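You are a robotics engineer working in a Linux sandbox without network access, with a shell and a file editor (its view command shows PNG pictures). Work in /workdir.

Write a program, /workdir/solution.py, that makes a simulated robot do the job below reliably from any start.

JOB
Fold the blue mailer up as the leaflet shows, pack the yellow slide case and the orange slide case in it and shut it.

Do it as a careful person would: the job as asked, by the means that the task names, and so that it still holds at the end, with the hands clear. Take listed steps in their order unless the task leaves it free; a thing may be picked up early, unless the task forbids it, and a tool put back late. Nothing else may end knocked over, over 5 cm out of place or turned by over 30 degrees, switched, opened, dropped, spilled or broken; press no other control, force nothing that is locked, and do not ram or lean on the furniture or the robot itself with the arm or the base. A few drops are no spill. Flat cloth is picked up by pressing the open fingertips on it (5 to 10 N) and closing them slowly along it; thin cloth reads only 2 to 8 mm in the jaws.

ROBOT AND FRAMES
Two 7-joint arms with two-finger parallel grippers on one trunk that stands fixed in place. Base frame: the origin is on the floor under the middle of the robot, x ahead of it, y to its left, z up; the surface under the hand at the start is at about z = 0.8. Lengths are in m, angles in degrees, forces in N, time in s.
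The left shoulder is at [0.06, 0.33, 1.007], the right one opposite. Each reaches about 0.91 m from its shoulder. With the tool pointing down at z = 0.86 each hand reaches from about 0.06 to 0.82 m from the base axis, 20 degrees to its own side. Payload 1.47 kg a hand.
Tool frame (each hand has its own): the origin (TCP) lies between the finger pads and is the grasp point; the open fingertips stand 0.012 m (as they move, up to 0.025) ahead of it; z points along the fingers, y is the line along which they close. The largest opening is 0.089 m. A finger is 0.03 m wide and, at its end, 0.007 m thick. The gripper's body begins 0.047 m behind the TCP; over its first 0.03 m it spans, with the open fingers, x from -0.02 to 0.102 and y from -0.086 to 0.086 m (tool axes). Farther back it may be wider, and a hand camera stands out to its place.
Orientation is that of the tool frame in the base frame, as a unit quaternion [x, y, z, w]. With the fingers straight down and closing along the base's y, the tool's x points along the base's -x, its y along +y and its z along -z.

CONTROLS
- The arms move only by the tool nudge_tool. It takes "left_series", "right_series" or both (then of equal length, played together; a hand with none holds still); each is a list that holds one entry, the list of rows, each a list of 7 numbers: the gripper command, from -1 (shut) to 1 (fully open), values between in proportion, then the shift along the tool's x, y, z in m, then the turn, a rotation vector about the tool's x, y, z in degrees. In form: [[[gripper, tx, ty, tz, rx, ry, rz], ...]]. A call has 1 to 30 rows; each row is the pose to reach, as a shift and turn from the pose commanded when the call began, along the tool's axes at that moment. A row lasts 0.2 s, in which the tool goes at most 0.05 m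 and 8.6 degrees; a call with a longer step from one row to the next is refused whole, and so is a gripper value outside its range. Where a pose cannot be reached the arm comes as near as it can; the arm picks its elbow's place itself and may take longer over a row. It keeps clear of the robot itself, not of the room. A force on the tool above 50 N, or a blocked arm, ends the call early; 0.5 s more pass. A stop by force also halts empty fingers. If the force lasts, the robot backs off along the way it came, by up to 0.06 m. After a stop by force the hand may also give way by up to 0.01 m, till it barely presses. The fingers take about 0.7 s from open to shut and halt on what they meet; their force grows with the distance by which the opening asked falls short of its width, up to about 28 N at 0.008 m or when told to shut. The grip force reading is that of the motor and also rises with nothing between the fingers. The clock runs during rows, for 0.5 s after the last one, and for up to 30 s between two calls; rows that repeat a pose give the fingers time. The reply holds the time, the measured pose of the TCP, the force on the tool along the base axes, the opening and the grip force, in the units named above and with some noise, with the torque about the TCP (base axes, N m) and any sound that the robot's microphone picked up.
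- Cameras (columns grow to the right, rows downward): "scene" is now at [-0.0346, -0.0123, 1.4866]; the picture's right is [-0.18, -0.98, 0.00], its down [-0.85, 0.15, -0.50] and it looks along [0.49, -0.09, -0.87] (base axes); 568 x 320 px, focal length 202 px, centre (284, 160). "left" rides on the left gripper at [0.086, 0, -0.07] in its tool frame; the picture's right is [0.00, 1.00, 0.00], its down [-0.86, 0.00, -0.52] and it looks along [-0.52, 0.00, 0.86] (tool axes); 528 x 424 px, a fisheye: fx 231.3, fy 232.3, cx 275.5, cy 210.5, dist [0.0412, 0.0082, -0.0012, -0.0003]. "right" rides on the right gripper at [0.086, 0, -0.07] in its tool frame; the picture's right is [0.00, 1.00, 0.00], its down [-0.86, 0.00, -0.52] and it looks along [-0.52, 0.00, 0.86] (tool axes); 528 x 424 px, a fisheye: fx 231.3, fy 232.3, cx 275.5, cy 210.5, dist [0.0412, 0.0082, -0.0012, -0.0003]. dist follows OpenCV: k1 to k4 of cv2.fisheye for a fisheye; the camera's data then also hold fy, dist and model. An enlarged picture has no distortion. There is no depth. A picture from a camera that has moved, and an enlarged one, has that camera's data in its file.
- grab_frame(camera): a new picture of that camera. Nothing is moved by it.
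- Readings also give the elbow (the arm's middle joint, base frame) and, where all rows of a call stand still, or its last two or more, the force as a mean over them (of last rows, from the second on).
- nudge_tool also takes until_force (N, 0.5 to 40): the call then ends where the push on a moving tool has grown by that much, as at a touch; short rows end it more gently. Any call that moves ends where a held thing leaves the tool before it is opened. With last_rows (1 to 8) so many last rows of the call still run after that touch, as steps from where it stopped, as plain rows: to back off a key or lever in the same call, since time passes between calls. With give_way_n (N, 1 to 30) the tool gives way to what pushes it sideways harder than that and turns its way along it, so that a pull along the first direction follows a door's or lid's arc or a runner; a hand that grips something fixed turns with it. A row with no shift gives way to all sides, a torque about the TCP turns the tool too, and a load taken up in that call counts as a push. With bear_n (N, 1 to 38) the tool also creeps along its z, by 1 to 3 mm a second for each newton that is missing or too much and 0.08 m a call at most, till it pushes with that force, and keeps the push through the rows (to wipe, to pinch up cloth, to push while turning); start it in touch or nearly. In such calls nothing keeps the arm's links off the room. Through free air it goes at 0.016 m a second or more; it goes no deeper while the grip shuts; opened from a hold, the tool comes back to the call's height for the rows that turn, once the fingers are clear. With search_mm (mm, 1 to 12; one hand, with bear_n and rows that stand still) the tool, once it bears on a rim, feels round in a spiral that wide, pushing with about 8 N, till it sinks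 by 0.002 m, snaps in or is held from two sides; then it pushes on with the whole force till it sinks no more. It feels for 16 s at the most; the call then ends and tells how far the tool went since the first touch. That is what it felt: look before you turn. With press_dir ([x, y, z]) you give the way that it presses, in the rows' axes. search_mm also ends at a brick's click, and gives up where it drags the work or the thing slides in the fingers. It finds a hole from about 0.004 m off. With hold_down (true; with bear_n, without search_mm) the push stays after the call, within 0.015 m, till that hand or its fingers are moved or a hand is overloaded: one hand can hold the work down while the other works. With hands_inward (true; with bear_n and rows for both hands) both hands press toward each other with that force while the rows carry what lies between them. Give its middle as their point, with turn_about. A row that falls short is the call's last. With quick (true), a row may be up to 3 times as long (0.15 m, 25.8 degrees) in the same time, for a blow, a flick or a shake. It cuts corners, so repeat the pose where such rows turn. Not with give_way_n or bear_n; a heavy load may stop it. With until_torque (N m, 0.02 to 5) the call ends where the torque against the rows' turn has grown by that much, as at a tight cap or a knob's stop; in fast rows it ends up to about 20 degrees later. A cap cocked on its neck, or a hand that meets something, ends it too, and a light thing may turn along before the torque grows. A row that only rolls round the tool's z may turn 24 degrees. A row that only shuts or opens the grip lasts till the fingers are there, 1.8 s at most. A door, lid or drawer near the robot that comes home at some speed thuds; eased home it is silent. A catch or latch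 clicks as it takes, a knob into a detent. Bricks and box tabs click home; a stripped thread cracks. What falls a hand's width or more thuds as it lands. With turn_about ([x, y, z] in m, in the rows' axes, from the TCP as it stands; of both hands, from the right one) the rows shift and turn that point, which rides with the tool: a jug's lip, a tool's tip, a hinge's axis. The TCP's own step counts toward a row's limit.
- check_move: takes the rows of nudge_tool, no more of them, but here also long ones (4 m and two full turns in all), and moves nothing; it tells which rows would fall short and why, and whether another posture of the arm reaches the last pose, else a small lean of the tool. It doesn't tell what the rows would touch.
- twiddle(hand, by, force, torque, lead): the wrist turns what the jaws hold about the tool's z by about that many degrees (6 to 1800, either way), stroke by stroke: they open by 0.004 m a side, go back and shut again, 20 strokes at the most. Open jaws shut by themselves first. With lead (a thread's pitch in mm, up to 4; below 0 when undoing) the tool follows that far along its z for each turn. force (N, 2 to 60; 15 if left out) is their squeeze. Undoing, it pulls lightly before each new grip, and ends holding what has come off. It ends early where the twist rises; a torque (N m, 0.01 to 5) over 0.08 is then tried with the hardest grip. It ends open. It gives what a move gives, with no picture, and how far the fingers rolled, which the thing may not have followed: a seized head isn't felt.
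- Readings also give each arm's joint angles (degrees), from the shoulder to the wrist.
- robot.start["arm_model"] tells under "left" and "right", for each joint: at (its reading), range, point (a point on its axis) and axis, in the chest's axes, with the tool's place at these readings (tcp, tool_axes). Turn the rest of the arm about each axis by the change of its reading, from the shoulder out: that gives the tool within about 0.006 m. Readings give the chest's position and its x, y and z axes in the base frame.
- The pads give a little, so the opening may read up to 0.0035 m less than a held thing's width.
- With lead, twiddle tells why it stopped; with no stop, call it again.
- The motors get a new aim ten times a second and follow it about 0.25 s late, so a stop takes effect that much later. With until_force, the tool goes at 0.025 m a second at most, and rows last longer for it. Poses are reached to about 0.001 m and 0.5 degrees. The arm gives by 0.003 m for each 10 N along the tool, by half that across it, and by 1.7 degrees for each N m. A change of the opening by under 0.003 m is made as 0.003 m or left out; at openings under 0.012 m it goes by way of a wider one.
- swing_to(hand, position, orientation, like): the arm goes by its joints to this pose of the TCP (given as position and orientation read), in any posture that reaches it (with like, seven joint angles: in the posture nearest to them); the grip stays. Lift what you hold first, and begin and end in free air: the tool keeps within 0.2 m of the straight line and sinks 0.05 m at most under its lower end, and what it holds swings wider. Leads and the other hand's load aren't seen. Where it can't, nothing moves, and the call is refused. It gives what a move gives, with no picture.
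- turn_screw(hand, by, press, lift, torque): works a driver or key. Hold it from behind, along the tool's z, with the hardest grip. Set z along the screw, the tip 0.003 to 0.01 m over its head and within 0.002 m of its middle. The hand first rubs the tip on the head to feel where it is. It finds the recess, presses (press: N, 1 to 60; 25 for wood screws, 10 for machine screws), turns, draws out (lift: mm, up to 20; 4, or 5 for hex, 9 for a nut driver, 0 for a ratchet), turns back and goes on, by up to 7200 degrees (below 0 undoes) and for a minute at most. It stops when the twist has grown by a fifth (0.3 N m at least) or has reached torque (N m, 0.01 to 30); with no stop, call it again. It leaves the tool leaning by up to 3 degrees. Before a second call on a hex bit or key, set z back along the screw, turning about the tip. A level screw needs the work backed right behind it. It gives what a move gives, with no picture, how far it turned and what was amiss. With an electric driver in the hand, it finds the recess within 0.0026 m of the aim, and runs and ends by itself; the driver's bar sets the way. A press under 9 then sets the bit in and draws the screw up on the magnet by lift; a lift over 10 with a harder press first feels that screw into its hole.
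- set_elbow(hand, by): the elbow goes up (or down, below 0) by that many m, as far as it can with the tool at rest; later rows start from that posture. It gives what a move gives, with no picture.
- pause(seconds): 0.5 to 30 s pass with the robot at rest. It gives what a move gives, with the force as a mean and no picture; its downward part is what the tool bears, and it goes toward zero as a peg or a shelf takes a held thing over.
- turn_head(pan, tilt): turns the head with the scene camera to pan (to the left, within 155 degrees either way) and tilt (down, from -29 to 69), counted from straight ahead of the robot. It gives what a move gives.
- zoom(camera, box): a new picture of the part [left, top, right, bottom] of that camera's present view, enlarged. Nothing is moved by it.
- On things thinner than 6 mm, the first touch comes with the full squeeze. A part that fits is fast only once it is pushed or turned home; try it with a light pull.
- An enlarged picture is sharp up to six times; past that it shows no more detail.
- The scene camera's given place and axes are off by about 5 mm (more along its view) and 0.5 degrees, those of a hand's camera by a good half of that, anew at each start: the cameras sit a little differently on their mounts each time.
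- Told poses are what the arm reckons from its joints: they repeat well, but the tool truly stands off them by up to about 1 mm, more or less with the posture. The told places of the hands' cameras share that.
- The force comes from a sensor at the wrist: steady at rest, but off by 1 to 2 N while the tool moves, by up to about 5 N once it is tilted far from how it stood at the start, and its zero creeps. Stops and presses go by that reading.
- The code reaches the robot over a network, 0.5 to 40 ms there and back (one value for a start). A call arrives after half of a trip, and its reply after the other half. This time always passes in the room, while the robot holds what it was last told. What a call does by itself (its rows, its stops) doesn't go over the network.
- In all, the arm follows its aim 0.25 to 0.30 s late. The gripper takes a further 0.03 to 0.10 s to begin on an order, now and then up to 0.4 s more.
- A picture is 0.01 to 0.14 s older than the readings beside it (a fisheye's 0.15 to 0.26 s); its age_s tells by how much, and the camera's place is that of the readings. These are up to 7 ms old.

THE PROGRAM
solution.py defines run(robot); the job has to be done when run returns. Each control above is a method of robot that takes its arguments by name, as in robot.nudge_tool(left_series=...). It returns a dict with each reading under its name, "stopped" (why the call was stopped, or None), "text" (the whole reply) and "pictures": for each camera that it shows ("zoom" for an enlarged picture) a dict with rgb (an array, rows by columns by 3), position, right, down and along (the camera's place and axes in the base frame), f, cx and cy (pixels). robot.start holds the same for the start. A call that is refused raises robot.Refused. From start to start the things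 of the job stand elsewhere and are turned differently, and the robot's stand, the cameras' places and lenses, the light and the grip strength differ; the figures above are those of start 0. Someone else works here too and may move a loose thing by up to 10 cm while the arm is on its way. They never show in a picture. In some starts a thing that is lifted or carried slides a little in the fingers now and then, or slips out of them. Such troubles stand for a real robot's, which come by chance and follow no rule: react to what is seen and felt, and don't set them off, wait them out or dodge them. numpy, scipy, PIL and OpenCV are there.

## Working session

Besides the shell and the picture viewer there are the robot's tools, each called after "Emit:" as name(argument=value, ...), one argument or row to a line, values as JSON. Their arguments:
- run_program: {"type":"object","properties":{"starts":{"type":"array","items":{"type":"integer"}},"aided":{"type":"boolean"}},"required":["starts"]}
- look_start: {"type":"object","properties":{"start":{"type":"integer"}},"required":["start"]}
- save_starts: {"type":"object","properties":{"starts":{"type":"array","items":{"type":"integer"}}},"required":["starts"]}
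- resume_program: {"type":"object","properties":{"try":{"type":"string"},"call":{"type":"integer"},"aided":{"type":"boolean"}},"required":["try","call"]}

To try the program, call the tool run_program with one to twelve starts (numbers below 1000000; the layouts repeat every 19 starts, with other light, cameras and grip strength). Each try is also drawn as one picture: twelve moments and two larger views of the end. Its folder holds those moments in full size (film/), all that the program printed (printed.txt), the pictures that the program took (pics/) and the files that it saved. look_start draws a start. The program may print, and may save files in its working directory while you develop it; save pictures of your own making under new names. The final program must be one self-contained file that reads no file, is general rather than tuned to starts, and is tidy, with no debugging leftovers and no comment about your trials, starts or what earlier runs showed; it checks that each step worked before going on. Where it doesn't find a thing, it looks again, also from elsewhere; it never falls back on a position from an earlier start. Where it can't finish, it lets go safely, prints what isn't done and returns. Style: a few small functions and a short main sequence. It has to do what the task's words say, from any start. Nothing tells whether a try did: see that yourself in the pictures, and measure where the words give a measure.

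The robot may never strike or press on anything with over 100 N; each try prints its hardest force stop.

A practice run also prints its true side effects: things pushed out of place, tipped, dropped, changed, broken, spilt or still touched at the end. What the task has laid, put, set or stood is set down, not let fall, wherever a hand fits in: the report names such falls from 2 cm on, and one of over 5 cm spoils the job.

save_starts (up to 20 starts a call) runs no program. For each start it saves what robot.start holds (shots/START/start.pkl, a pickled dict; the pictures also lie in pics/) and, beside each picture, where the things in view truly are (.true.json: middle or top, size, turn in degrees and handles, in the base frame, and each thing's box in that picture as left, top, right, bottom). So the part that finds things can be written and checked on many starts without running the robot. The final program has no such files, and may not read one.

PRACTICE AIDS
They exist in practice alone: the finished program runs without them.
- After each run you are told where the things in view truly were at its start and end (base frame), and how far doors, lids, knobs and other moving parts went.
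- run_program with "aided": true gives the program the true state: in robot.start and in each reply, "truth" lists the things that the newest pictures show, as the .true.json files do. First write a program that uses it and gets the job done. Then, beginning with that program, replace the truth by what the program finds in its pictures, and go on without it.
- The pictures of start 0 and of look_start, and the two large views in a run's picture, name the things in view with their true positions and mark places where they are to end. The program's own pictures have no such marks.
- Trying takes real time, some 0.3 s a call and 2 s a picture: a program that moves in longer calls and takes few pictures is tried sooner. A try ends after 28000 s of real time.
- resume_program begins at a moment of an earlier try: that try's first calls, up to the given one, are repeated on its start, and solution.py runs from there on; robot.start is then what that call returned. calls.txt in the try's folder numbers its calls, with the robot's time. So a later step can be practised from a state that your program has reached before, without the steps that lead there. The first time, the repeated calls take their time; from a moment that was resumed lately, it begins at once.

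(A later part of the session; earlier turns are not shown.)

```bash
cd /workdir && ls && cat runs/032_start18/log.txt | head -200
```

```text
ann.py
cam.py
core.py
dbg.py
exp.py
kin.py
lib.py
main.py
mk.py
mont.py
old
pics
runs
shots
solution.py
start0
steps.py
steps_031.py
t2.py
tab.py
vision.py
vtest.py
== find the blank 0.0
    17.9 find_blank r e=0.0,0.0,0.0 F=-0.4,0.1,0.7 g=0.0/18 STOP
    TEXT stopped in row 6 (right hand): the force on the tool changed by as much as was asked; the commanded pose now lies on the row's line, as far along as the tool got
mount [ 2.1   2.19 -4.7   0.31  0.12 -0.23] [ 1.37 -1.32 -6.15  0.1   0.25 -0.05] [481.2 169.1 814.5  -0. ]
== make room for the fingers 17.9
   sv1 t=21 [201, 197] [ 1.   1.1 -0. ] FRW=20/0 WT=-45/-0 TUC=-7/0 0.5s
== fold the sides up 21.4
   sv2 t=27 [230, 266] [1.1 0.6 0. ]  0.4s
    30.9 press r e=-0.3,0.4,2.2 F=-1.5,-1.5,4.4 g=0.0/19 
    32.1 press r e=0.4,0.6,10.1 F=-5.3,-3.9,15.8 g=0.0/18 
    33.2 press r e=2.4,1.6,16.9 F=-5.7,-4.1,23.9 g=0.0/20 
    34.2 press r e=4.6,2.8,20.3 F=-2.7,-2.8,27.6 g=0.0/20 
    34.9 press r e=5.5,3.5,22.2 F=-1.5,-1.4,29.3 g=0.0/19 
   sv3 t=35 [228, 213] [1.3 0.5 0. ] IW=9/-0 0.4s
    40.5 pry l e=1.2,-0.6,3.4 F=-0.9,1.9,6.3 g=45.1/1 
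    42.0 pry l e=-4.3,-0.5,0.5 F=-11.2,-0.8,7.1 g=47.7/7 
    43.3 pry l e=-5.5,-0.7,0.1 F=-13.5,-1.2,6.8 g=48.1/8 
    45.3 pry l e=0.7,-0.3,-0.1 F=0.0,0.0,-0.2 g=44.8/0 
    47.0 pry l e=0.5,-0.0,-0.0 F=-0.2,0.1,0.0 g=44.8/0 
    48.1 pry l e=1.6,-0.6,3.5 F=-1.0,1.4,6.5 g=45.5/1 
    49.7 pry l e=-0.7,-0.5,0.7 F=-5.9,0.3,5.1 g=46.2/4 
    50.6 pry l e=-3.6,-0.5,0.4 F=-11.4,-0.5,7.1 g=47.7/6 
    52.2 pry l e=-5.2,-0.5,0.2 F=-13.9,-1.3,6.8 g=48.1/8 
    54.1 pry l e=-5.0,-0.0,-1.4 F=-12.6,0.9,4.0 g=48.1/7 
    55.9 pry l e=1.1,-0.3,-0.2 F=0.0,0.2,-0.1 g=44.8/0 
    59.6 fold l e=0.0,-0.9,4.0 F=-5.6,1.2,7.3 g=45.9/2 
    60.5 settle l e=-1.0,-1.5,3.0 F=-7.3,0.2,7.3 g=46.6/3 
    61.3 settle l e=-1.3,-2.3,2.9 F=-7.1,-2.2,7.4 g=46.6/3 
    75.5 fold l e=1.0,-0.1,0.2 F=0.0,0.0,-0.2 g=44.8/0 
   sv4 t=78 [209, 222] [ 1.4 -0.   0. ] IW=10/-0 NS=86/85 1.0s
    85.5 pry l e=1.7,0.3,2.9 F=0.3,0.5,4.1 g=45.1/0 
    87.0 pry l e=2.7,-0.1,1.4 F=5.7,-0.1,1.6 g=46.2/4 
    88.0 pry l e=4.8,0.5,2.0 F=9.9,0.2,-0.1 g=47.4/5 
    88.7 pry l e=5.8,1.4,3.0 F=11.7,0.5,0.0 g=47.7/6 
    89.5 pry l e=6.3,1.7,2.9 F=12.3,0.9,-0.2 g=47.7/6 
    91.4 pry l e=6.1,1.9,3.8 F=11.2,0.9,2.5 g=47.7/6 
    93.3 pry l e=0.8,0.1,0.6 F=0.0,0.0,0.3 g=44.8/0 
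    97.1 fold l e=0.6,-0.5,-0.0 F=0.0,0.0,-0.4 g=44.8/0 
    111.3 fold l e=0.3,-0.2,-0.1 F=0.1,0.0,-0.3 g=44.8/0 
   sv5 t=114 [207, 214] [1.5 0.5 0.3] IW=9/-0 FS=14/13 1.1s
    119.8 pry l e=0.8,0.1,3.3 F=-1.1,0.3,5.9 g=45.5/1 
    121.4 pry l e=1.9,0.2,1.5 F=4.8,-0.7,0.7 g=45.9/2 
    122.3 pry l e=4.7,0.2,3.2 F=9.3,-0.4,1.1 g=46.6/5 
    123.2 pry l e=6.7,0.3,4.6 F=12.0,0.2,1.8 g=47.7/6 
    124.0 pry l e=7.1,0.9,4.6 F=13.2,0.7,2.4 g=48.1/7 
    125.9 pry l e=4.1,0.8,2.6 F=7.3,1.0,1.5 g=46.2/4 
    127.8 pry l e=0.7,-0.2,0.4 F=0.3,0.1,0.3 g=44.8/0 
    131.6 fold l e=2.9,-0.5,4.9 F=3.8,0.1,5.4 g=45.5/2 
    132.5 settle l e=4.0,-0.5,5.4 F=6.1,-1.2,7.0 g=46.2/2 
    133.5 settle l e=5.0,-1.1,6.6 F=6.6,-1.0,7.5 g=46.2/2 
    134.2 settle l e=5.5,-1.7,7.2 F=7.2,-0.9,8.0 g=46.2/3 
    148.4 fold l e=-0.1,-0.1,0.1 F=0.1,0.1,0.0 g=44.8/0 
   sv6 t=151 [200, 260] [ 0.8  0.4 -0.2] IW=10/-0 FS=85/86 FFE=-1/-10 1.0s
== turn the ears in 151.3
    159.3 fold_ear l e=-0.0,-0.5,0.3 F=0.7,0.7,0.0 g=0.0/19 
    165.4 fold_ear l e=-0.6,-0.7,-0.4 F=0.0,0.1,-0.3 g=0.0/18 
    173.0 fold_ear l e=-0.4,-0.3,-0.3 F=-0.6,0.5,-0.1 g=0.0/18 
    179.0 fold_ear l e=0.7,0.1,0.6 F=-0.3,-0.3,-0.4 g=0.0/18 
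   sv7 t=182 [163, 150] [ 1.6  1.  -0.1] IW=10/-0 NS=-31/82 NBE=90/84 NFE=-17/-8 FBE=-2/85 1.3s
    191.6 fold_ear l e=0.3,0.0,0.0 F=-0.6,0.1,0.2 g=0.0/20 
    197.6 fold_ear l e=-0.0,0.2,-0.2 F=0.0,0.0,0.3 g=0.0/19 
   sv8 t=200 [180, 155] [ 1.5  0.6 -0. ] IW=10/-0 NS=-31/82 NBE=91/84 NFE=-17/-8 FBE=87/88 0.9s
    203.1 ease_off r e=-0.9,-0.3,-0.4 F=-0.3,-0.3,0.2 g=0.0/20 
   sv9 t=209 [177, 207] [ 1.3  0.  -0.3] NS=-31/82 NBE=91/84 NFE=-19/-8 0.5s
    212.9 press l e=0.6,0.0,2.1 F=-2.7,1.1,7.5 g=0.0/20 
    214.0 press l e=2.1,-0.3,8.8 F=-6.0,0.4,24.6 g=0.0/20 
    215.0 press l e=4.5,-0.4,11.9 F=-5.1,1.0,30.9 g=0.0/20 
    215.7 press l e=6.4,-0.7,12.4 F=-1.0,-1.1,31.1 g=0.0/20 
   sv10 t=216 [125, 176] [ 1.5  0.  -0.3] NS=-31/82 NBE=91/84 NFE=6/-8 0.5s
    223.8 fold_ear r e=-0.4,-0.2,-0.3 F=-0.2,-0.4,0.6 g=0.0/20 
    229.9 fold_ear r e=-0.4,-0.1,0.0 F=-0.2,0.2,0.1 g=0.0/19 
    237.7 fold_ear r e=-0.3,0.6,0.0 F=-0.5,-0.4,0.2 g=0.0/19 
    243.8 fold_ear r e=0.2,0.5,-0.6 F=0.1,0.1,-0.1 g=0.0/19 
   sv11 t=246 [64, 165] [ 1.7  0.8 -0.4] NS=-32/82 NBE=91/84 NFE=67/84 FFE=84/86 1.6s
    254.7 fold_ear r e=-0.3,-0.0,0.0 F=0.4,-0.2,0.0 g=0.0/19 
    260.7 fold_ear r e=-0.4,-0.3,-0.2 F=0.0,0.0,-0.2 g=0.0/19 
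   sv12 t=264 [68, 172] [ 1.9  0.3 -0.3] NS=-30/80 NBE=91/84 NFE=64/93 0.9s
    271.1 fold_ear r e=-0.2,-0.1,0.1 F=0.5,0.1,-0.1 g=0.0/20 
    277.1 fold_ear r e=-0.3,-0.4,-0.6 F=-0.2,-0.4,-0.4 g=0.0/20 
   sv13 t=280 [69, 172] [ 1.7  0.8 -0.5] NS=-27/79 NBE=91/84 NFE=64/93 0.9s
    287.3 fold_ear r e=-0.3,-0.2,0.0 F=0.4,-0.6,-0.4 g=0.0/14 
    293.4 fold_ear r e=-0.5,-0.1,0.1 F=0.0,-0.2,-0.2 g=0.0/15 
   sv14 t=296 [69, 169] [ 1.6  0.5 -0.4] NS=-28/79 NBE=91/84 NFE=67/94 0.9s
FAILED turn the ears in 296.0 a front ear does not stay in
    298.1 withdraw l e=0.1,-0.4,0.6 F=-0.2,-0.1,2.6 g=8.1/0 r e=1.1,0.1,-0.1 F=-0.2,0.1,0.2 g=52.9/0 
    300.0 withdraw l e=0.1,-0.1,0.0 F=0.1,0.6,-0.1 g=8.1/0 r e=0.6,0.1,-0.8 F=0.2,0.2,-0.1 g=52.9/0 
```

```bash
cd /workdir && cat core.py vision.py
```

```text
"""Folds the blue mailer, packs the two slide cases in it and shuts it. Lengths in mm, angles in degrees.

The mailer's frame has its origin under the middle of the base, y toward the lid and x away from the robot.
A hand's pose is the array (x, y, z of the TCP, yaw, lean vector, finger gap).
"""
import re

import cv2
import numpy as np
from scipy.ndimage import binary_fill_holes
from scipy.optimize import least_squares
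from scipy.spatial.transform import Rotation as Rot

X, Y, Z = np.eye(3)
OTHER = {'left': 'right', 'right': 'left'}
SIDE = {'left': 1, 'right': -1}
TRAVEL_HEIGHT = 135
ENOUGH_EDGE_POINTS = 70


class Unfinished(Exception):
    pass


# ---------------------------------------------------------------- arms

def turn(axis, degrees):
    return Rot.from_rotvec(np.radians(degrees) * np.asarray(axis, float))


def wrap(degrees, period=360):
    return (degrees + period / 2) % period - period / 2


def swing(flat, up, angle):
    """A panel's direction and its outer normal at a fold angle."""
    c, s = np.cos(np.radians(angle)), np.sin(np.radians(angle))
    return flat * c + up * s, flat * s - up * c


def attitude(yaw, lean):
    """Fingers down, turned by yaw, with the wrist leant toward the vector lean."""
    return turn(np.cross(Z, lean), 1) * turn(Z, yaw) * turn(Y, 180)


def tip_length(gap):
    return np.sqrt(55.0 ** 2 - (gap / 2 - 8) ** 2) - 29.4


def pose(point, yaw, lean, gap, pad=None):
    """Hand pose with the fingertips' middle at point, or the inner face of the finger on the side pad."""
    hand = attitude(yaw, lean)
    tcp = point - tip_length(gap) * hand.apply(Z)
    if pad is not None:
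        tcp = tcp - gap / 2 * np.sign(hand.apply(Y) @ pad) * hand.apply(Y)
    return np.r_[tcp, yaw, lean, gap]


def shifted(hand_pose, by):
    return hand_pose + np.r_[by, np.zeros(5)]


class Arms:
    """Keeps the poses that the hands were last told, and turns waypoints into rows."""

    def __init__(self, robot):
        self.robot, self.reply, self.clicks = robot, robot.start, 0
        self.mount = {camera: np.zeros(6) for camera in ('left', 'right', 'scene')}
        self.zero = {hand: np.zeros(3) for hand in OTHER}
        self.aim = {hand: np.r_[np.zeros(7), self.gap(hand)] for hand in OTHER}
        self.aim = {hand: self.measured(hand) for hand in OTHER}

    def position(self, hand):
        return 1000 * np.array(self.reply[hand + '_position'])

    def gap(self, hand):
        return 1000 * self.reply[hand + '_finger_gap']

    def force(self, hand):
        return self.reply[hand + '_force'] - self.zero[hand]

    def measured(self, hand):
        reached, aim = Rot.from_quat(self.reply[hand + '_orientation']), self.aim[hand]
        up = -reached.apply(Z)
        lean = np.r_[up[:2], 0] * np.degrees(1 / np.sinc(np.arccos(min(up[2], 1)) / np.pi))
        yaw = -(attitude(0, lean).inv() * reached).as_rotvec(degrees=True)[2]
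        return np.r_[self.position(hand), aim[3] + wrap(yaw - aim[3]), lean, aim[7]]

    def rows(self, hand, poses):
        start = self.aim[hand]
        back = attitude(start[3], start[4:7]).inv()
        return [np.r_[np.clip(p[7] / 44.5 - 1, -1, 1), back.apply(p[:3] - start[:3]) / 1000,
                      (back * attitude(p[3], p[4:7])).as_rotvec(degrees=True)].tolist() for p in poses]

    def plan(self, ways, step):
        """Equally many poses for each hand, at most step apart, through the waypoints."""
        now, path = self.aim, {hand: [] for hand in ways}
        for i in range(max(map(len, ways.values()))):
            goal = {hand: way[min(i, len(way) - 1)] for hand, way in ways.items()}
            size = max(max(np.linalg.norm(c[:3]) / step, (abs(c[3]) + np.linalg.norm(c[4:7])) / 8.4)
                       for c in (goal[hand] - now[hand] for hand in ways))
            for hand in ways:
                path[hand] += list(np.linspace(now[hand], goal[hand], int(size) + 2)[1:])
            now = goal
        return path

    def move(self, ways, step=40, rest=0, **options):
        """Leads the hands through their waypoints, and tells whether nothing stopped them."""
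        path = {hand: poses + poses[-1:] * rest for hand, poses in self.plan(ways, step).items()}
        while any(path.values()):
            part = {hand: poses[:30] for hand, poses in path.items()}
            self.reply = self.robot.nudge_tool(**{h + '_series': [self.rows(h, p)] for h, p in part.items()}, **options)
            self.clicks += ' '.join(re.findall('heard:.*', self.reply['text'])).count('click')
            stop = self.reply['stopped']
            row = int((re.findall(r'row (\d+)', stop) or [1])[0]) if stop else 30
            self.aim.update({hand: poses[:row][-1] for hand, poses in part.items()})
            path = {hand: poses[row:] or poses[-1:] * bool(stop) for hand, poses in path.items()}
            if stop:  # A stop makes both hands' measured poses their aims, so a holding hand must press anew.
                idle = {hand: [self.aim[hand]] for hand in OTHER if hand not in path}
                self.aim = {hand: self.measured(hand) for hand in OTHER}
                if 'left the tool' not in stop:
                    return False
                path = self.plan({**idle, **path}, step)
        return True

    def shift(self, hand, by, step=3, **options):
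        return self.move({hand: [shifted(self.aim[hand], by)]}, step, **options)

    def press(self, hand, force):
        """Bears down with the force, and keeps the push straight."""
        for share in (0.5, 0.8, 1, 1, 1):
            excess = self.force(hand) - share * force * Z
            if np.linalg.norm(excess) > 3:
                self.shift(hand, excess * (0.4, 0.3, 0.42))
        if self.force(hand)[2] < force / 2:
            raise Unfinished('the holding hand does not bear on the mailer')

    def settle(self, hand, limit):
        """Makes up for the arm's give, with no more force than limit."""
        goal = self.aim[hand][:3]
        for _ in range(5):
            short = goal - self.position(hand)
            if np.linalg.norm(short) < 1.2 or np.linalg.norm(self.force(hand)) > limit:
                break
            self.shift(hand, short * min(1, 3.5 / np.linalg.norm(short)))
# ---------------------------------------------------------------- shapes

def mirrored(half):
    return half + [(-x, y) for x, y in half[::-1]]


# Panels of the blank: parent, direction away from the crease, distance of the crease, outline.
PANELS = {
    'base': (None, X, 0, mirrored([(76.5, -76.5), (76.5, 76.5)])),
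    'front wall': ('base', -Y, 76.5, mirrored([(78, -121.5), (78, -76.5)])),
    'wall top': ('front wall', -Y, 121.5, mirrored([(74, -128), (74, -121.5)])),
    'inner wall': ('wall top', -Y, 128, mirrored([(71, -172), (74, -128)])),
    'back wall': ('base', Y, 76.5, mirrored([(76.5, 76.5), (76.5, 122)])),
    'lid': ('back wall', Y, 122, mirrored([(72, 122), (72, 264.5)])),
    'tuck': ('lid', Y, 264.5, mirrored([(67, 264.5), (55, 301)]))}
ENDS = {'near': -1, 'far': 1}
PANELS.update({
    f'{end} {part}': (parent, flat, crease, [(sign * x, y) for x, y in corners[::sign]])
    for end, sign in ENDS.items() for part, parent, flat, crease, corners in (
        ('side', 'base', sign * X, 76.5, [(76.5, -74), (121.5, -74), (121.5, 74), (76.5, 74)]),
        ('back ear', end + ' side', Y, 74, [(80, 74), (120, 74), (120, 105), (110, 125.5), (80, 125.5)]),
        ('front ear', end + ' side', -Y, 73.5, [(80, -132), (110, -132), (120, -113), (120, -73.5), (80, -73.5)]),
        ('wing', 'lid', sign * X, 72, [(72, 129), (88, 138), (101, 152), (108.5, 168), (108.5, 243), (72, 257)]))})
CASE = np.array([104, 55, 18])


def mailer_faces(place, angles):
    """Both faces of every panel, each anticlockwise seen from outside; place is x, y, z, yaw."""
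    frames, faces = {None: (turn(Z, place[3]).as_matrix(), place[:3] + 1.5 * Z)}, []
    for name, (parent, flat, crease, corners) in PANELS.items():
        axes, origin = frames[parent]
        fold = cv2.Rodrigues(np.radians(angles.get(name, 0)) * np.array([flat[1], -flat[0], 0]))[0]
        axes, origin = frames[name] = axes @ fold, origin + axes @ (flat - fold @ flat) * crease
        middle = origin + np.array(corners) @ axes.T[:2]
        faces += [middle + 1.5 * axes[:, 2], middle[::-1] - 1.5 * axes[:, 2]]
    return faces


def case_faces(case):
    """The faces of a slide case, given as x, y, z, yaw and the x and y of its lean."""
    top = np.array([(1, 1, 1), (-1, 1, 1), (-1, -1, 1), (1, -1, 1)]) / 2
    cube = [np.roll(face, axis, 1) for face in (top, top[::-1] - Z) for axis in range(3)]
    return list(attitude(case[3], np.r_[case[4:], 0]).apply(np.vstack(cube) * CASE).reshape(6, 4, 3) + case[:3])


class Box:
    """What is known of the mailer: its place and the angles of its creases."""

    def __init__(self):
        self.place, self.angles = np.array([400, 0, 815.0, 0]), dict.fromkeys(list(PANELS)[1:], 0.0)

    def way(self, vector):
        return turn(Z, self.place[3]).apply(vector)

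    def at(self, points):
        return self.place[:3] + self.way(points)

    def local(self, points):
        return turn(Z, -self.place[3]).apply(points - self.place[:3])

    def pose(self, point, yaw, lean=0 * Z, gap=0, pad=None):
        return pose(self.at(point), yaw + self.place[3], self.way(lean), gap, None if pad is None else self.way(pad))


# ---------------------------------------------------------------- sight

def tint(rgb, colour):
    """How strongly each pixel has the colour, whatever its brightness; from 0.25 on it counts."""
    r, g, b = cv2.split(cv2.GaussianBlur(rgb.astype(np.float32), (0, 0), 0.7))
    if colour == 'blue':
        return np.maximum(0, (b - r) / (b + r + 20))
    red, green, bright = (r - g) / (r + g + 20), (g - b) / (g + b + 20), np.clip(r / 50 - 1, 0, 1)
    if colour == 'yellow':
        return np.clip(2 * green - 3 * red - 10 * np.maximum(0, 0.06 - red), 0, 1) * bright
    wood = min(0.13, np.median(np.r_[red[(red > 0.04) & (r > 100)], 0.1]))
    return np.clip(3 * (red - wood) + 0.05 - 5 * np.maximum(0, 0.5 * red - green), 0, 1) * bright


class View:
    """One colour of a picture; mount is the shift and turn by which the camera is off its told place."""

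    def __init__(self, picture, colour, mount):
        self.picture, self.tint, self.mount = picture, tint(picture['rgb'], colour), mount

    def camera(self):
        axes = np.array([self.picture[key] for key in ('right', 'down', 'along')])
        eye = 1000 * self.picture['position'] + self.mount[:3] @ axes
        return eye, cv2.Rodrigues(np.radians(self.mount[3:]))[0] @ axes

    def project(self, points):
        lens, (eye, axes) = self.picture, self.camera()
        seen = (points - eye) @ axes.T
        off = np.linalg.norm(seen[..., :2], axis=-1, keepdims=True) + 1e-9
        angle = np.minimum(np.arctan2(off, seen[..., 2:]), 1.55)
        radius = angle * np.polyval([*lens['dist'][::-1], 1], angle ** 2) if 'dist' in lens else np.tan(angle)
        return seen[..., :2] / off * radius * (lens['f'], lens.get('fy', lens['f'])) + (lens['cx'], lens['cy']) - 0.5

    def read(self, pixels):
        return cv2.remap(self.tint, pixels.astype(np.float32), None, cv2.INTER_LINEAR)


def look(arms, colour, cameras=OTHER):
    return [View(arms.robot.grab_frame(camera=c)['pictures'][c], colour, arms.mount[c]) for c in cameras]


def hidden(points, eye, faces):
    """Which of the points lie behind one of the faces."""
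    covered, rays = np.zeros(len(points), bool), points - eye
    for face, normal in faces:
        share = (face[0] - eye) @ normal / (rays @ normal - 1e-9)
        inward = np.cross(normal, np.roll(face, -1, 0) - face)
        within = (eye + share[:, None] * rays) @ inward.T > (face * inward).sum(1)
        covered |= within.all(1) & (share > 0) & (share < 0.995)
    return covered


def outline(view, faces):
    """Points along the visible edges: their blends of the corners, their pixels, and the way into their faces."""
    corners, eye = np.vstack(faces), view.camera()[0]
    unit, blends, facing, first = np.eye(len(corners)), [np.zeros((0, 2, len(corners)))], [], 0
    for face in faces:
        normal = np.cross(face[1] - face[0], face[2] - face[1])
        if normal @ (eye - face[0]) > 0:
            facing.append((face, normal))
            for a, b in zip(first + np.arange(len(face)), first + np.roll(np.arange(len(face)), -1)):
                shares = np.linspace(0, 1, int(np.linalg.norm(corners[b] - corners[a]) / 5) + 1)[1:-1]
                blends.append(unit[a] + (shares[:, None] + (0, 0.01))[..., None] * (unit[b] - unit[a]))
        first += len(face)
    blends = np.concatenate(blends)
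    pixels, ahead = view.project(blends @ corners).transpose(1, 0, 2)
    inward = (ahead - pixels)[:, ::-1] * (1, -1)
    inward /= np.linalg.norm(inward, axis=1, keepdims=True) + 1e-9
    shown = ~hidden(blends[:, 0] @ corners, eye, facing) & ((pixels > 5) & (pixels + 5 < view.tint.shape[::-1])).all(1)
    return blends[shown, 0], pixels[shown], inward[shown]


def edges(view, faces, reach):
    """The outline, moved to where the colour begins within reach pixels of it."""
    blends, pixels, inward = outline(view, faces)
    if not len(pixels):
        return blends, pixels, inward
    steps = np.arange(-reach, reach + 0.1, 0.5)
    inner, outer = (view.read(pixels[:, None] + (steps[:, None] + off) * inward[:, None]) for off in (1.5, -1.5))
    rise = np.maximum(inner - outer, 0) * (inner > 0.25)
    best = steps[np.argmax(rise * (1 - 0.4 * abs(steps) / reach), axis=1)]
    near = rise ** 4 * (abs(steps - best[:, None]) <= 1.5) + 1e-12
    found = (near.max(1) > 0.12 ** 4) & (abs(best) < reach)
    return blends[found], (pixels + (near @ steps / near.sum(1))[:, None] * inward)[found], inward[found]


def agreement(views, faces):
    """How many points of the outline lie on an edge of the colour."""
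    return sum(len(edges(view, faces, 2)[0]) for view in views)


def fit(views, shape, guess, spread, reaches=(10, 6, 4, 3)):
    """The values, within about spread of guess, at which the faces shape(values) match the views."""
    def misses(change):
        corners = np.vstack(shape(guess + change * spread))
        return np.concatenate([((view.project(blends @ corners) - pixels) * inward).sum(1)
                               for view, (blends, pixels, inward) in zip(views, found)] + [change])
    change = np.zeros(len(guess))
    for reach in reaches:
        faces = shape(guess + change * spread)
        found = [edges(view, faces, reach) for view in views]
        change = least_squares(misses, change, loss='cauchy', f_scale=reach / 5, max_nfev=6).x
    return guess + change * spread


def search(views, faces, height, yaws):
    """Scans the table for the footprint of the faces; gives x, y, z, yaw and the share that has the colour."""
    table = np.stack(np.mgrid[100:850:4, -700:800:4, height:height + 1:2], -1)[:, :, 0]
    plan = np.float32(binary_fill_holes(np.max([view.read(view.project(table)) for view in views], 0) > 0.25))
    half, best = int(abs(np.vstack(faces)).max() / 3) + 5, (-np.inf,)
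    for yaw in yaws:
        stamp = np.zeros((2 * half + 1,) * 2, np.float32)
        for face in faces:
            cv2.fillConvexPoly(stamp, np.rint(turn(Z, yaw).apply(face)[:, 1::-1] / 4 + half).astype(np.int32), 1)
        score = cv2.filter2D(plan, -1, (2 * stamp - cv2.dilate(stamp, np.ones((7, 7)))) / stamp.sum())
        best = max(best, (score.max(), *table.reshape(-1, 3)[score.argmax()], yaw))
    return np.array(best[1:], float), best[0]


def survey(arms, box, *creases):
    """Measures the mailer's place and its angles; those of the named creases may be far from what is thought."""
    def shape(values):
        return mailer_faces(values[:4], dict(zip(box.angles, values[4:])))

    def refined(values, slide, reaches):
        return fit(views, shape, values, np.r_[slide, slide, 0, slide / 4, np.full(len(box.angles), 2)], reaches)
    views = look(arms, 'blue')
    values = refined(np.r_[box.place, list(box.angles.values())], 8, (14, 8, 4))
    if agreement(views, shape(values)) < ENOUGH_EDGE_POINTS:
        views += look(arms, 'blue', ['scene'])
        values[:4] = search(views, mailer_faces(np.zeros(4), box.angles), box.place[2], range(-30, 31, 3))[0]
        values = refined(values, 15, (20, 14, 8, 4))
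    for index in (4 + list(box.angles).index(name) for name in creases):
        trials = [np.r_[values[:index], angle, values[index + 1:]] for angle in range(-20, 121, 3)]
        values = max([values] + trials, key=lambda trial: agreement(views, shape(trial)))
    values = refined(values, 3, (4, 3))
    if agreement(views, shape(values)) < ENOUGH_EDGE_POINTS:
        raise Unfinished('the mailer is not to be seen')
    box.place, box.angles = values[:4], dict(zip(box.angles, values[4:]))
```

```bash
cd /workdir && cat steps.py main.py
```

```text
# ---------------------------------------------------------------- moves that the steps share

def travel(arms, box, goals):
    """Takes the hands up, across and down to their goals in free air, and zeroes their forces there."""
    tops = {hand: max(box.place[2] + TRAVEL_HEIGHT, goal[2]) for hand, goal in goals.items()}
    free = arms.move({hand: [shifted(arms.aim[hand], Z * max(0, tops[hand] - arms.aim[hand][2])),
                             shifted(goal, Z * (tops[hand] - goal[2]))] for hand, goal in goals.items()}, rest=1)
    for hand in goals:
        if (abs(arms.measured(hand) - arms.aim[hand]) > (2, 2, 2, 0.8, 0.8, 0.8, 1, 1)).any():
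            arms.aim[hand] = arms.measured(hand)
    if not (free and arms.move({hand: [goal] for hand, goal in goals.items()}, 30, rest=1)):
        raise Unfinished('a hand is blocked on its way')
    arms.zero.update({hand: np.array(arms.reply[hand + '_force']) for hand in goals})


def lookout(box, hand, y):
    return box.pose((0, y, 110), 270 * SIDE[hand], gap=45)


def inspect(arms, box, hand, y, expected):
    """Surveys the mailer from above y, after creases were folded to about the expected angles."""
    travel(arms, box, {hand: lookout(box, hand, y)})
    box.angles.update(expected)
    survey(arms, box, *expected)


def ease_off(arms, hand):
    arms.move({hand: [shifted(arms.measured(hand), 8 * Z)]}, 5)


def hold(arms, box, hand, y, lean, force, watch):
    """Pins the mailer down at y with shut fingers, while the other hand looks on from above watch."""
    def at(height):
        return box.pose((0, y, height + 6 * np.sin(np.radians(lean))), 180 * SIDE[hand], lean * SIDE[hand] * Y)
    for _ in range(3):
        travel(arms, box, {hand: at(110), OTHER[hand]: lookout(box, OTHER[hand], watch)})
        survey(arms, box)
        travel(arms, box, {hand: at(6)})
        arms.press(hand, force)
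        survey(arms, box)
        if np.linalg.norm(arms.position(hand) - at(3)[:3]) < 15:
            return
        ease_off(arms, hand)
    raise Unfinished('the mailer does not stay under the holding hand')


def pry(arms, box, hand, yaw, hinge, flat, length):
    """Bends a flat panel up by the friction of a pad on its edge, so that the edge stays off the board."""
    def at(angle, inward, height):
        along, normal = swing(flat, Z, angle)
        return box.pose(hinge + (length - inward) * along + 1.5 * normal + height * Z, yaw, 5 * flat, 45, flat)
    outward = box.way(flat)
    travel(arms, box, {hand: at(0, -7, 8)})
    for _ in range(2):
        arms.move({hand: [at(0, -7, -2.5)]}, 4)
        floor, push = min(2, arms.position(hand)[2] - at(0, -7, 0)[2]) - 1.2, 5.5
        arms.move({hand: [at(0, push, floor)]}, 3)
        while arms.force(hand) @ outward < 13 and push < 13:
            push += min(4, (14.5 - arms.force(hand) @ outward) / 1.6)
            arms.move({hand: [at(0, push, floor)]}, 3)
        arms.move({hand: [at(angle, push, floor) for angle in np.linspace(4, 48, 7)]})
        caught = arms.force(hand) @ outward > 3
        arms.move({hand: [shifted(arms.aim[hand], 10 * outward), at(24, -7, 0), at(0, -7, 6)]}, 8)
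        if caught:
            return True
    return False


def fold(arms, box, name, y, watch, peak, dwell, wanted):
    """With the left hand, folds a flat panel over to peak, till it springs back to no less than wanted."""
    _, flat, crease, corners = PANELS[name]
    hinge, length = crease * flat + (0, y, 1.5), max(np.array(corners) @ flat[:2]) - crease
    yaw = 270 if flat[0] else 180

    def at(angle):
        along, normal = swing(flat, Z, angle)
        lean, edge = np.interp(angle, (80, 150), (5, 25)), hinge + length * along + 1.5 * normal
        if angle < 84:
            point = edge - min(8, edge[2] - 1.5) * Z - np.interp(angle, (50, 84), (3, 0)) * flat
        else:
            point = edge - 8 * along + 6 * max(0, np.sin(np.radians(angle + lean - 180))) * normal
        return box.pose(point, yaw, lean * flat, 45, flat)
    for _ in range(5):
        start = max(12, box.angles[name] - 25)
        if box.angles[name] > 25:
            travel(arms, box, {'left': shifted(at(start), 7 * box.way(flat))})
            peak, dwell = peak + 5, dwell * 1.5
        elif not pry(arms, box, 'left', yaw, hinge, flat, length):
            inspect(arms, box, 'left', watch, {name: 5})
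            continue
        arms.move({'left': [at(angle) for angle in np.linspace(start, peak, int((peak - start) / 9))]}, 10)
        arms.settle('left', 17)
        arms.robot.pause(seconds=min(dwell, 30))
        arms.move({'left': [at(angle) for angle in np.linspace(peak - 10, 0.4 * peak, 6)]})
        inspect(arms, box, 'left', watch, {name: wanted})
        if box.angles[name] >= wanted:
            return
    if box.angles[name] < wanted - 12:
        raise Unfinished(f'the {name} does not stay folded')


# ---------------------------------------------------------------- the blank

def find_blank(arms, box):
    """Finds the blank, feels its height, and learns from its outline how the hand cameras sit."""
    def shape(values):
        arms.mount['left'][:], arms.mount['right'][:] = values[4:10], values[10:]
        return mailer_faces(values[:4], {})
    spread = np.r_[10, 10, 10, 3, np.tile(np.repeat((3, 0.3), 3), 2)]
    for attempt in range(3):
        views = look(arms, 'blue', arms.mount)
        place, share = search(views, mailer_faces(np.zeros(4), {}), box.place[2], range(-30, 31, 3))
        if share < 0.7:
            travel(arms, box, {h: box.pose((-60, SIDE[h] * (200 + 100 * attempt), 300), 0, gap=45) for h in OTHER})
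            continue
        box.place, views = place, views[:2]
        for yaw in (90, 180, 270):
            travel(arms, box, {h: box.pose((0, 60 + 170 * SIDE[h], 110), yaw * SIDE[h], gap=45) for h in OTHER})
            views += look(arms, 'blue')
        values = fit(views, shape, np.r_[place, np.zeros(12)], spread, (20, 12, 6, 3))
        if min(agreement([view], shape(values)) for view in views[2:]) < ENOUGH_EDGE_POINTS:
            continue
        box.place = values[:4]
        travel(arms, box, {'right': box.pose((0, -40, 13), -270)})
        if arms.shift('right', -22 * Z, 1.5, until_force=3):
            continue
        values[2], spread[2] = arms.position('right')[2] - tip_length(0) - 3, 0
        values[4:] = 0
        values = fit(views, shape, values, spread, (14, 8, 4, 3))
        shape(values)
        box.place = values[:4]
        return
    raise Unfinished('the blank is not to be found')


def make_room(arms, box):
    """Draws the blank away from a case that lies where a finger has to go."""
    lane = np.stack(np.mgrid[-25:26:2, -202:-177:2, 18:19], -1).reshape(-1, 3)
    for _ in range(2):
        inspect(arms, box, 'right', -110, {})
        views = look(arms, 'yellow', ['right']) + look(arms, 'orange', ['right'])
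        if all((view.read(view.project(box.at(lane))[None]) > 0.25).mean() < 0.03 for view in views):
            return
        hold(arms, box, 'right', -40, 30, 8, 150)
        arms.shift('right', box.way(26 * Y), 5)
        box.place[:3] += box.way(21 * Y)
        ease_off(arms, 'right')


def fold_sides(arms, box):
    hold(arms, box, 'right', -40, 35, 32, 130)
    for end in ENDS:
        fold(arms, box, end + ' side', 30, 130, 149, 12, 82)


def fold_ear(arms, box, hand, name):
    """Leads shut fingers round the crease of an ear, which stands on its edge."""
    sign, flat = ENDS[name.split()[0]], PANELS[name][1]

    def at(angle):
        along, normal = swing(flat, -sign * X, angle)
        finger = max(abs(normal[:2]) @ (6, 15), abs(normal[:2]) @ (12.5, 8))
        return box.pose((77.5 * sign, 0, 10) + 74 * flat + 34 * along + (1.5 + finger) * normal, 270 * SIDE[hand])
    start, peak = box.angles[name] - 25, 150 if box.angles[name] < 40 else 162
    travel(arms, box, {hand: at(start)})
    arms.move({hand: [at(angle) for angle in np.linspace(start + 10, peak, 16)]})
    arms.robot.pause(seconds=4)
    arms.move({hand: [at(angle) for angle in np.linspace(peak - 15, 55, 5)]})


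def fold_ears(arms, box, hand, part):
    for _ in range(4):
        ears = [name for name in PANELS if part in name and box.angles[name] < 70]
        if not ears:
            return
        for name in ears:
            fold_ear(arms, box, hand, name)
        inspect(arms, box, hand, 120 * SIDE[hand], dict.fromkeys(ears, 85))
    raise Unfinished(f'a {part} does not stay in')


def turn_ears_in(arms, box):
    box.angles.update({name: -17 for name in PANELS if 'ear' in name})
    fold_ears(arms, box, 'left', 'back ear')
    ease_off(arms, 'right')
    hold(arms, box, 'left', 48, 35, 32, -120)
    fold_ears(arms, box, 'right', 'front ear')


# ---------------------------------------------------------------- the front wall

def front_pose(box, y, z, lean, gap=0, pad=None):
    """The right hand on the mailer's middle line, its wrist leant toward the front."""
    return box.pose((0, y, z), -180, -lean * Y, gap, pad)


def raise_front(arms, box):
    """Lifts the front wall by the edge of the inner wall, then pushes it upright from below."""
    def at(wall, knee, inward=6.2):
        _, y, z = (0, -76.5, 1.5) + 48 * swing(-Y, Z, wall)[0] + 47.5 * swing(-Y, Z, wall + knee)[0]
        return front_pose(box, y + inward, max(z - 9, 2.7), 22, 45, -Y)
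    arc = ((0, 10), (4, 17), (9, 22), (16, 27), (25, 30), (35, 34), (45, 37), (55, 38))
    for _ in range(5):
        if pry(arms, box, 'right', -180, np.array([0, -121.5, 1.5]), -Y, 50.5):
            arms.move({'right': [at(0, 10, -4)] + [at(*angles) for angles in arc]}, 8)
            arms.move({'right': [front_pose(box, y, z, 22, 45, -Y) for y, z in ((-150, 60), (-165, 90))]}, 15)
        inspect(arms, box, 'right', -120, {'front wall': 28, 'inner wall': 15})
        if box.angles['front wall'] > 18:
            break
    else:
        raise Unfinished('the front wall does not come up')
    travel(arms, box, {'right': front_pose(box, -172, 12, 35)})
    arms.move({'right': [front_pose(box, y, z, 35) for y, z in ((-125, 14), (-105, 28), (-85, 38), (-83, 60))]}, 8)


def crease_top(arms, box):
    """Goes over the upright front wall and presses the wall top flat on the ears."""
    way = ((-75, 66, 25), (-66, 64, 12), (-66, 57, 0), (-68, 50, 0))
    arms.move({'right': [front_pose(box, *point) for point in way]}, 3)
    arms.settle('right', 20)
    arms.robot.pause(seconds=4)
    arms.move({'right': [front_pose(box, -66, 56, 0)]}, 4)


def roll_pose(box, angle, lean, gap=None, along=28):
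    """The right hand astride the front wall, its inner finger on the inner wall, which is rolled over by angle."""
    down, normal = swing(-Y, Z, 90 + angle)
    across, up = swing(Y, Z, lean)[0], swing(Y, Z, lean + 90)[0]
    finger = max(0, -6 * across @ normal, -(12.5 * across + 8 * up) @ normal)
    _, y, z = (0, -76.5, 46.5) + 6.5 * swing(-Y, Z, 90 + angle / 2)[0] + along * down + (1.5 + finger) * normal
    return front_pose(box, y, z, lean, (y + 78) / across[1] if gap is None else gap, Y)


def pinch_pose(box, gap, z, lean):
    """The right hand leant inward, its outer pad on the front wall's upper edge."""
    return front_pose(box, -78 + max(gap, 12) / 2 - (47 - z) * np.tan(np.radians(lean)), z, -lean, gap)


def lock_front(arms, box):
    """Rolls the inner wall in; a slanting pinch lifts its tabs over the base, and they drop into their slots."""
    arms.move({'right': [roll_pose(box, 65, 25, 0, 20), roll_pose(box, 65, 25, 45)]}, 4, rest=2)
    arms.move({'right': [roll_pose(box, *stage) for stage in ((90, 25), (110, 20), (130, 12), (145, 5))]}, 3)
    arms.clicks = 0
    for attempt in range(4):
        for stage in ((24, 27, 8), (19, 27, 13), (14, 28, 13), (9, 29, 8), (5, 29, 8), (5, 25, 6), (9, 23, 5), (12, 22, 5)):
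            arms.move({'right': [pinch_pose(box, *stage)]}, 3, rest=1)
        if arms.clicks >= 2:
            break
    arms.move({'right': [front_pose(box, -72, 24, 0, 30)]}, 4, rest=2)
    inspect(arms, box, 'right', -120, {'front wall': 89, 'wall top': 81, 'inner wall': 98})
    if box.angles['front wall'] < 78:
        raise Unfinished('the tabs are not in their slots')


def fold_front(arms, box):
    raise_front(arms, box)
    crease_top(arms, box)
    lock_front(arms, box)


# ---------------------------------------------------------------- the lid

def crease_lid(arms, box):
    """Folds the wings square, and the tuck only half way: its spring is what keeps the lid shut."""
    ease_off(arms, 'left')
    hold(arms, box, 'right', 168, 30, 32, 290)
    for end in ENDS:
        fold(arms, box, end + ' wing', 226, 290, 176, 6, 90)
    fold(arms, box, 'tuck', 0, 290, 92, 0.5, 33)


def raise_back(arms, box):
    """Wedges a slanting finger under the lid and pushes lid and back wall upright."""
    def at(y, z):
        return box.pose((0, y, z), 180, 45 * Y)
    for _ in range(3):
        ease_off(arms, 'right')
        hold(arms, box, 'right', -25, 12, 20, 290)
        travel(arms, box, {'left': at(315, 6)})
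        arms.move({'left': [at(278, 5), at(268, 10), at(254, 13)]}, 6)
        wedge = [(67.5, -24.5) + 187 * swing(Y, Z, angle)[0][1:] for angle in (20, 30, 40, 50)]
        push = [(76.5, 1.5) + radius * swing(Y, Z, angle)[0][1:] for radius, angle in ((130, 58), (100, 75), (85, 90))]
        arms.move({'left': [at(*point) for point in wedge + push]}, 12)
        arms.robot.pause(seconds=4)
        arms.move({'left': [at(120, 70), at(200, 55)]}, 15)
        box.angles.update({'back wall': 48, 'lid': 3})
        survey(arms, box, 'back wall', 'lid')
        if box.angles['back wall'] + box.angles['lid'] > 35:
            return ease_off(arms, 'right')
        arms.move({'left': [at(330, 30)]})
    raise Unfinished('the back wall does not come up')


def lid_pose(box, opening, wall=90):
    """The left hand astride the lid's crease: one finger behind the back wall, one on the lid, open by opening."""
    lean = min(45, opening + 13)
    (along, normal), across = swing(Y, Z, 180 - opening), swing(-Y, Z, lean)[0]
    point = (0, 76.5, 1.5) + 45.5 * swing(Y, Z, wall)[0] + 52 * along + (1.5 + max(0, -6 * across @ normal)) * normal
    return box.pose(point, 180, lean * Y, max(55, (point[1] - 78) / across[1]), -Y)


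def fence_pose(box, y, z, lean=0):
    """The right hand with the narrow sides of its fingers toward the mailer, their corners at y, z."""
    return box.pose((0, y, z) - 15 * swing(Y, Z, lean)[0], -270, -lean * Y, 40)


def shut(arms, box):
    """The left hand lowers the lid; the right one braces the front wall, then leads the tuck in behind it."""
    for _ in range(3):
        inspect(arms, box, 'right', -120, {})
        travel(arms, box, {'right': fence_pose(box, -88, 40, 40)})
        arms.move({'right': [fence_pose(box, -78.5, 40, 40)], 'left': [lid_pose(box, 135, 45)]}, 10, rest=2)
        stages = ((115, 62), (100, 78), (88, 88), (70,), (55,), (40,), (30,), (22,))
        arms.move({'left': [lid_pose(box, *stage) for stage in stages]}, 6)
        arms.move({'right': [fence_pose(box, *point) for point in ((-95, 42, 40), (-106, 60, 20), (-102, 76))]}, 10)
        arc = [(-57, 89.5) + 36.5 * swing(-Y, -Z, angle - 22)[0][1:] for angle in (45, 60, 75, 90, 100)]
        arms.move({'right': [fence_pose(box, *point) for point in arc]}, 3)
        arms.move({'right': [fence_pose(box, -66, 51)], 'left': [lid_pose(box, 16), lid_pose(box, 10)]}, 2)
        arms.move({'right': [fence_pose(box, -90, 55)]}, 4)
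        arms.move({'left': [lid_pose(box, 4), lid_pose(box, -2)]}, 2)
        arms.robot.pause(seconds=8)
        arms.move({'left': [shifted(arms.aim['left'], box.way(way)) for way in ((0, 8, 10), (0, 120, 40))]}, 8)
        inspect(arms, box, 'right', -120, {'lid': 92, 'back wall': 88})
        if box.angles['back wall'] > 80 and box.angles['back wall'] + box.angles['lid'] > 176:
            return
    raise Unfinished('the lid does not stay shut')


# ---------------------------------------------------------------- the slide cases

def grasp_pose(case, height, gap):
    """The right hand across the case, with the tips of the shut grip at height over its middle."""
    yaw, lean = wrap(case[3], 180) - 180, np.r_[case[4:], 0]
    return np.r_[pose(case[:3] - height * attitude(yaw, lean).apply(Z), yaw, lean, CASE[1])[:7], gap]


def fit_case(views, guess):
    """The case's pose near guess, or None if one of the views does not bear it out."""
    case = fit(views, case_faces, guess, np.array([10, 10, 8, 8, 10, 10]), (16, 10, 6, 4, 3))
    return case if min(agreement([view], case_faces(case)) for view in views) > 30 else None


def find_case(arms, box, colour):
    """Looks for a slide case from one place after another, and measures it from two sides."""
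    for x, y in ((0, -250), (0, -250), (0, -120), (-40, -400), (60, -300), (0, -250)):
        travel(arms, box, {'right': box.pose((x, y, 170), -180, gap=72)})
        views = look(arms, colour, ['right'])
        spot, share = search(views, case_faces(np.zeros(6)), box.place[2] + 14, range(0, 180, 6))
        if share > 0.55:
            guess = np.r_[spot - (0, 0, 7, 0), 0, 0]
            travel(arms, box, {'right': grasp_pose(guess, 70, 72)})
            case = fit_case(views + look(arms, colour, ['right']), guess)
            if case is not None:
                return case
    raise Unfinished(f'the {colour} slide case is not to be found')


def holds_case(arms):
    return abs(arms.gap('right') - CASE[1]) < 5 and arms.reply['right_grip_force'] > 8


def pick(arms, box, case):
    """Takes the case by the upper half of its sides, which leaves room for the fingers in the mailer."""
    arms.move({'right': [grasp_pose(case, 45, 72), grasp_pose(case, 16, 72)]}, 15)
    if arms.move({'right': [grasp_pose(case, -1, 72)]}, 5, until_force=8):
        arms.move({'right': [grasp_pose(case, -1, 47)]}, rest=3)
    if not holds_case(arms):
        arms.move({'right': [np.r_[arms.aim['right'][:7], 72]]}, rest=2)
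        return False
    level = np.r_[case[:2], box.place[2] + 63, case[3], 0, 0]
    arms.move({'right': [grasp_pose(case, 15, 47), grasp_pose(level, -1, 47)]}, 12)
    return holds_case(arms)


def place(arms, box, y):
    """Carries the case just over the front wall and sets it down at y; tells whether it came all the way."""
    def at(y, z, gap=47):
        return np.r_[box.pose((0, y, z), -180, gap=CASE[1])[:7], gap]
    arms.move({'right': [at(-120, 62), at(-24, 62)]}, 25)
    if y > 0:
        arms.move({'right': [at(-20, 35), at(y, 25)]}, 12)
    if holds_case(arms):
        arms.move({'right': [at(y, 9.5)]}, 5, until_force=8)
    arrived = holds_case(arms)
    arms.move({'right': [np.r_[arms.aim['right'][:7], 60]]}, rest=3)
    arms.shift('right', 25 * Z, 10)
    return arrived


def lies_packed(arms, box, colour, y):
    """Whether the case lies flat at y in the mailer, clear of where the wings and the tuck go."""
    guess = np.r_[box.at((0, y, 12)), box.place[3], 0, 0]
    travel(arms, box, {'right': box.pose((0, 0, 110), -180, gap=72)})
    case = fit_case(look(arms, colour, ['right']), guess)
    return case is not None and (abs(box.local(np.vstack(case_faces(case))) - (0, y, 12)) < (63, 35, 18)).all()


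def pack(arms, box, colour, y):
    for _ in range(6):
        inspect(arms, box, 'right', -120, {})
        if pick(arms, box, find_case(arms, box, colour)) and place(arms, box, y) and lies_packed(arms, box, colour, y):
            return
    raise Unfinished(f'the {colour} slide case does not lie flat in the mailer')


def withdraw(arms, box):
    """Sets down a case that is still held, and takes the hands clear."""
    if holds_case(arms):
        arms.shift('right', Z * (box.place[2] - arms.aim['right'][2]), 5, until_force=6)
    arms.move({hand: [np.r_[arms.measured(hand)[:7], arms.gap(hand) + 8]] for hand in OTHER}, rest=2)
    arms.move({hand: [shifted(arms.aim[hand], (0, 0, 40)), shifted(arms.aim[hand], (0, 50 * SIDE[hand], 90))]
               for hand in OTHER}, 20)
# ---------------------------------------------------------------- the job

STEPS = [('find the blank', find_blank),
         ('make room for the fingers', make_room),
         ('fold the sides up', fold_sides),
         ('turn the ears in', turn_ears_in),
         ('roll and lock the front wall', fold_front),
         ('fold the wings and the tuck', crease_lid),
         ('raise the back wall', raise_back),
         ('pack the yellow slide case', lambda arms, box: pack(arms, box, 'yellow', 41)),
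         ('pack the orange slide case', lambda arms, box: pack(arms, box, 'orange', -24)),
         ('shut the lid', shut)]


def run(robot):
    arms, box = Arms(robot), Box()
    for number, (_, step) in enumerate(STEPS):
        try:
            step(arms, box)
        except (Unfinished, robot.Refused) as reason:
            print(f'Stopped: {reason}. Not done:', ', '.join(title for title, _ in STEPS[number:]))
            break
    withdraw(arms, box)
```

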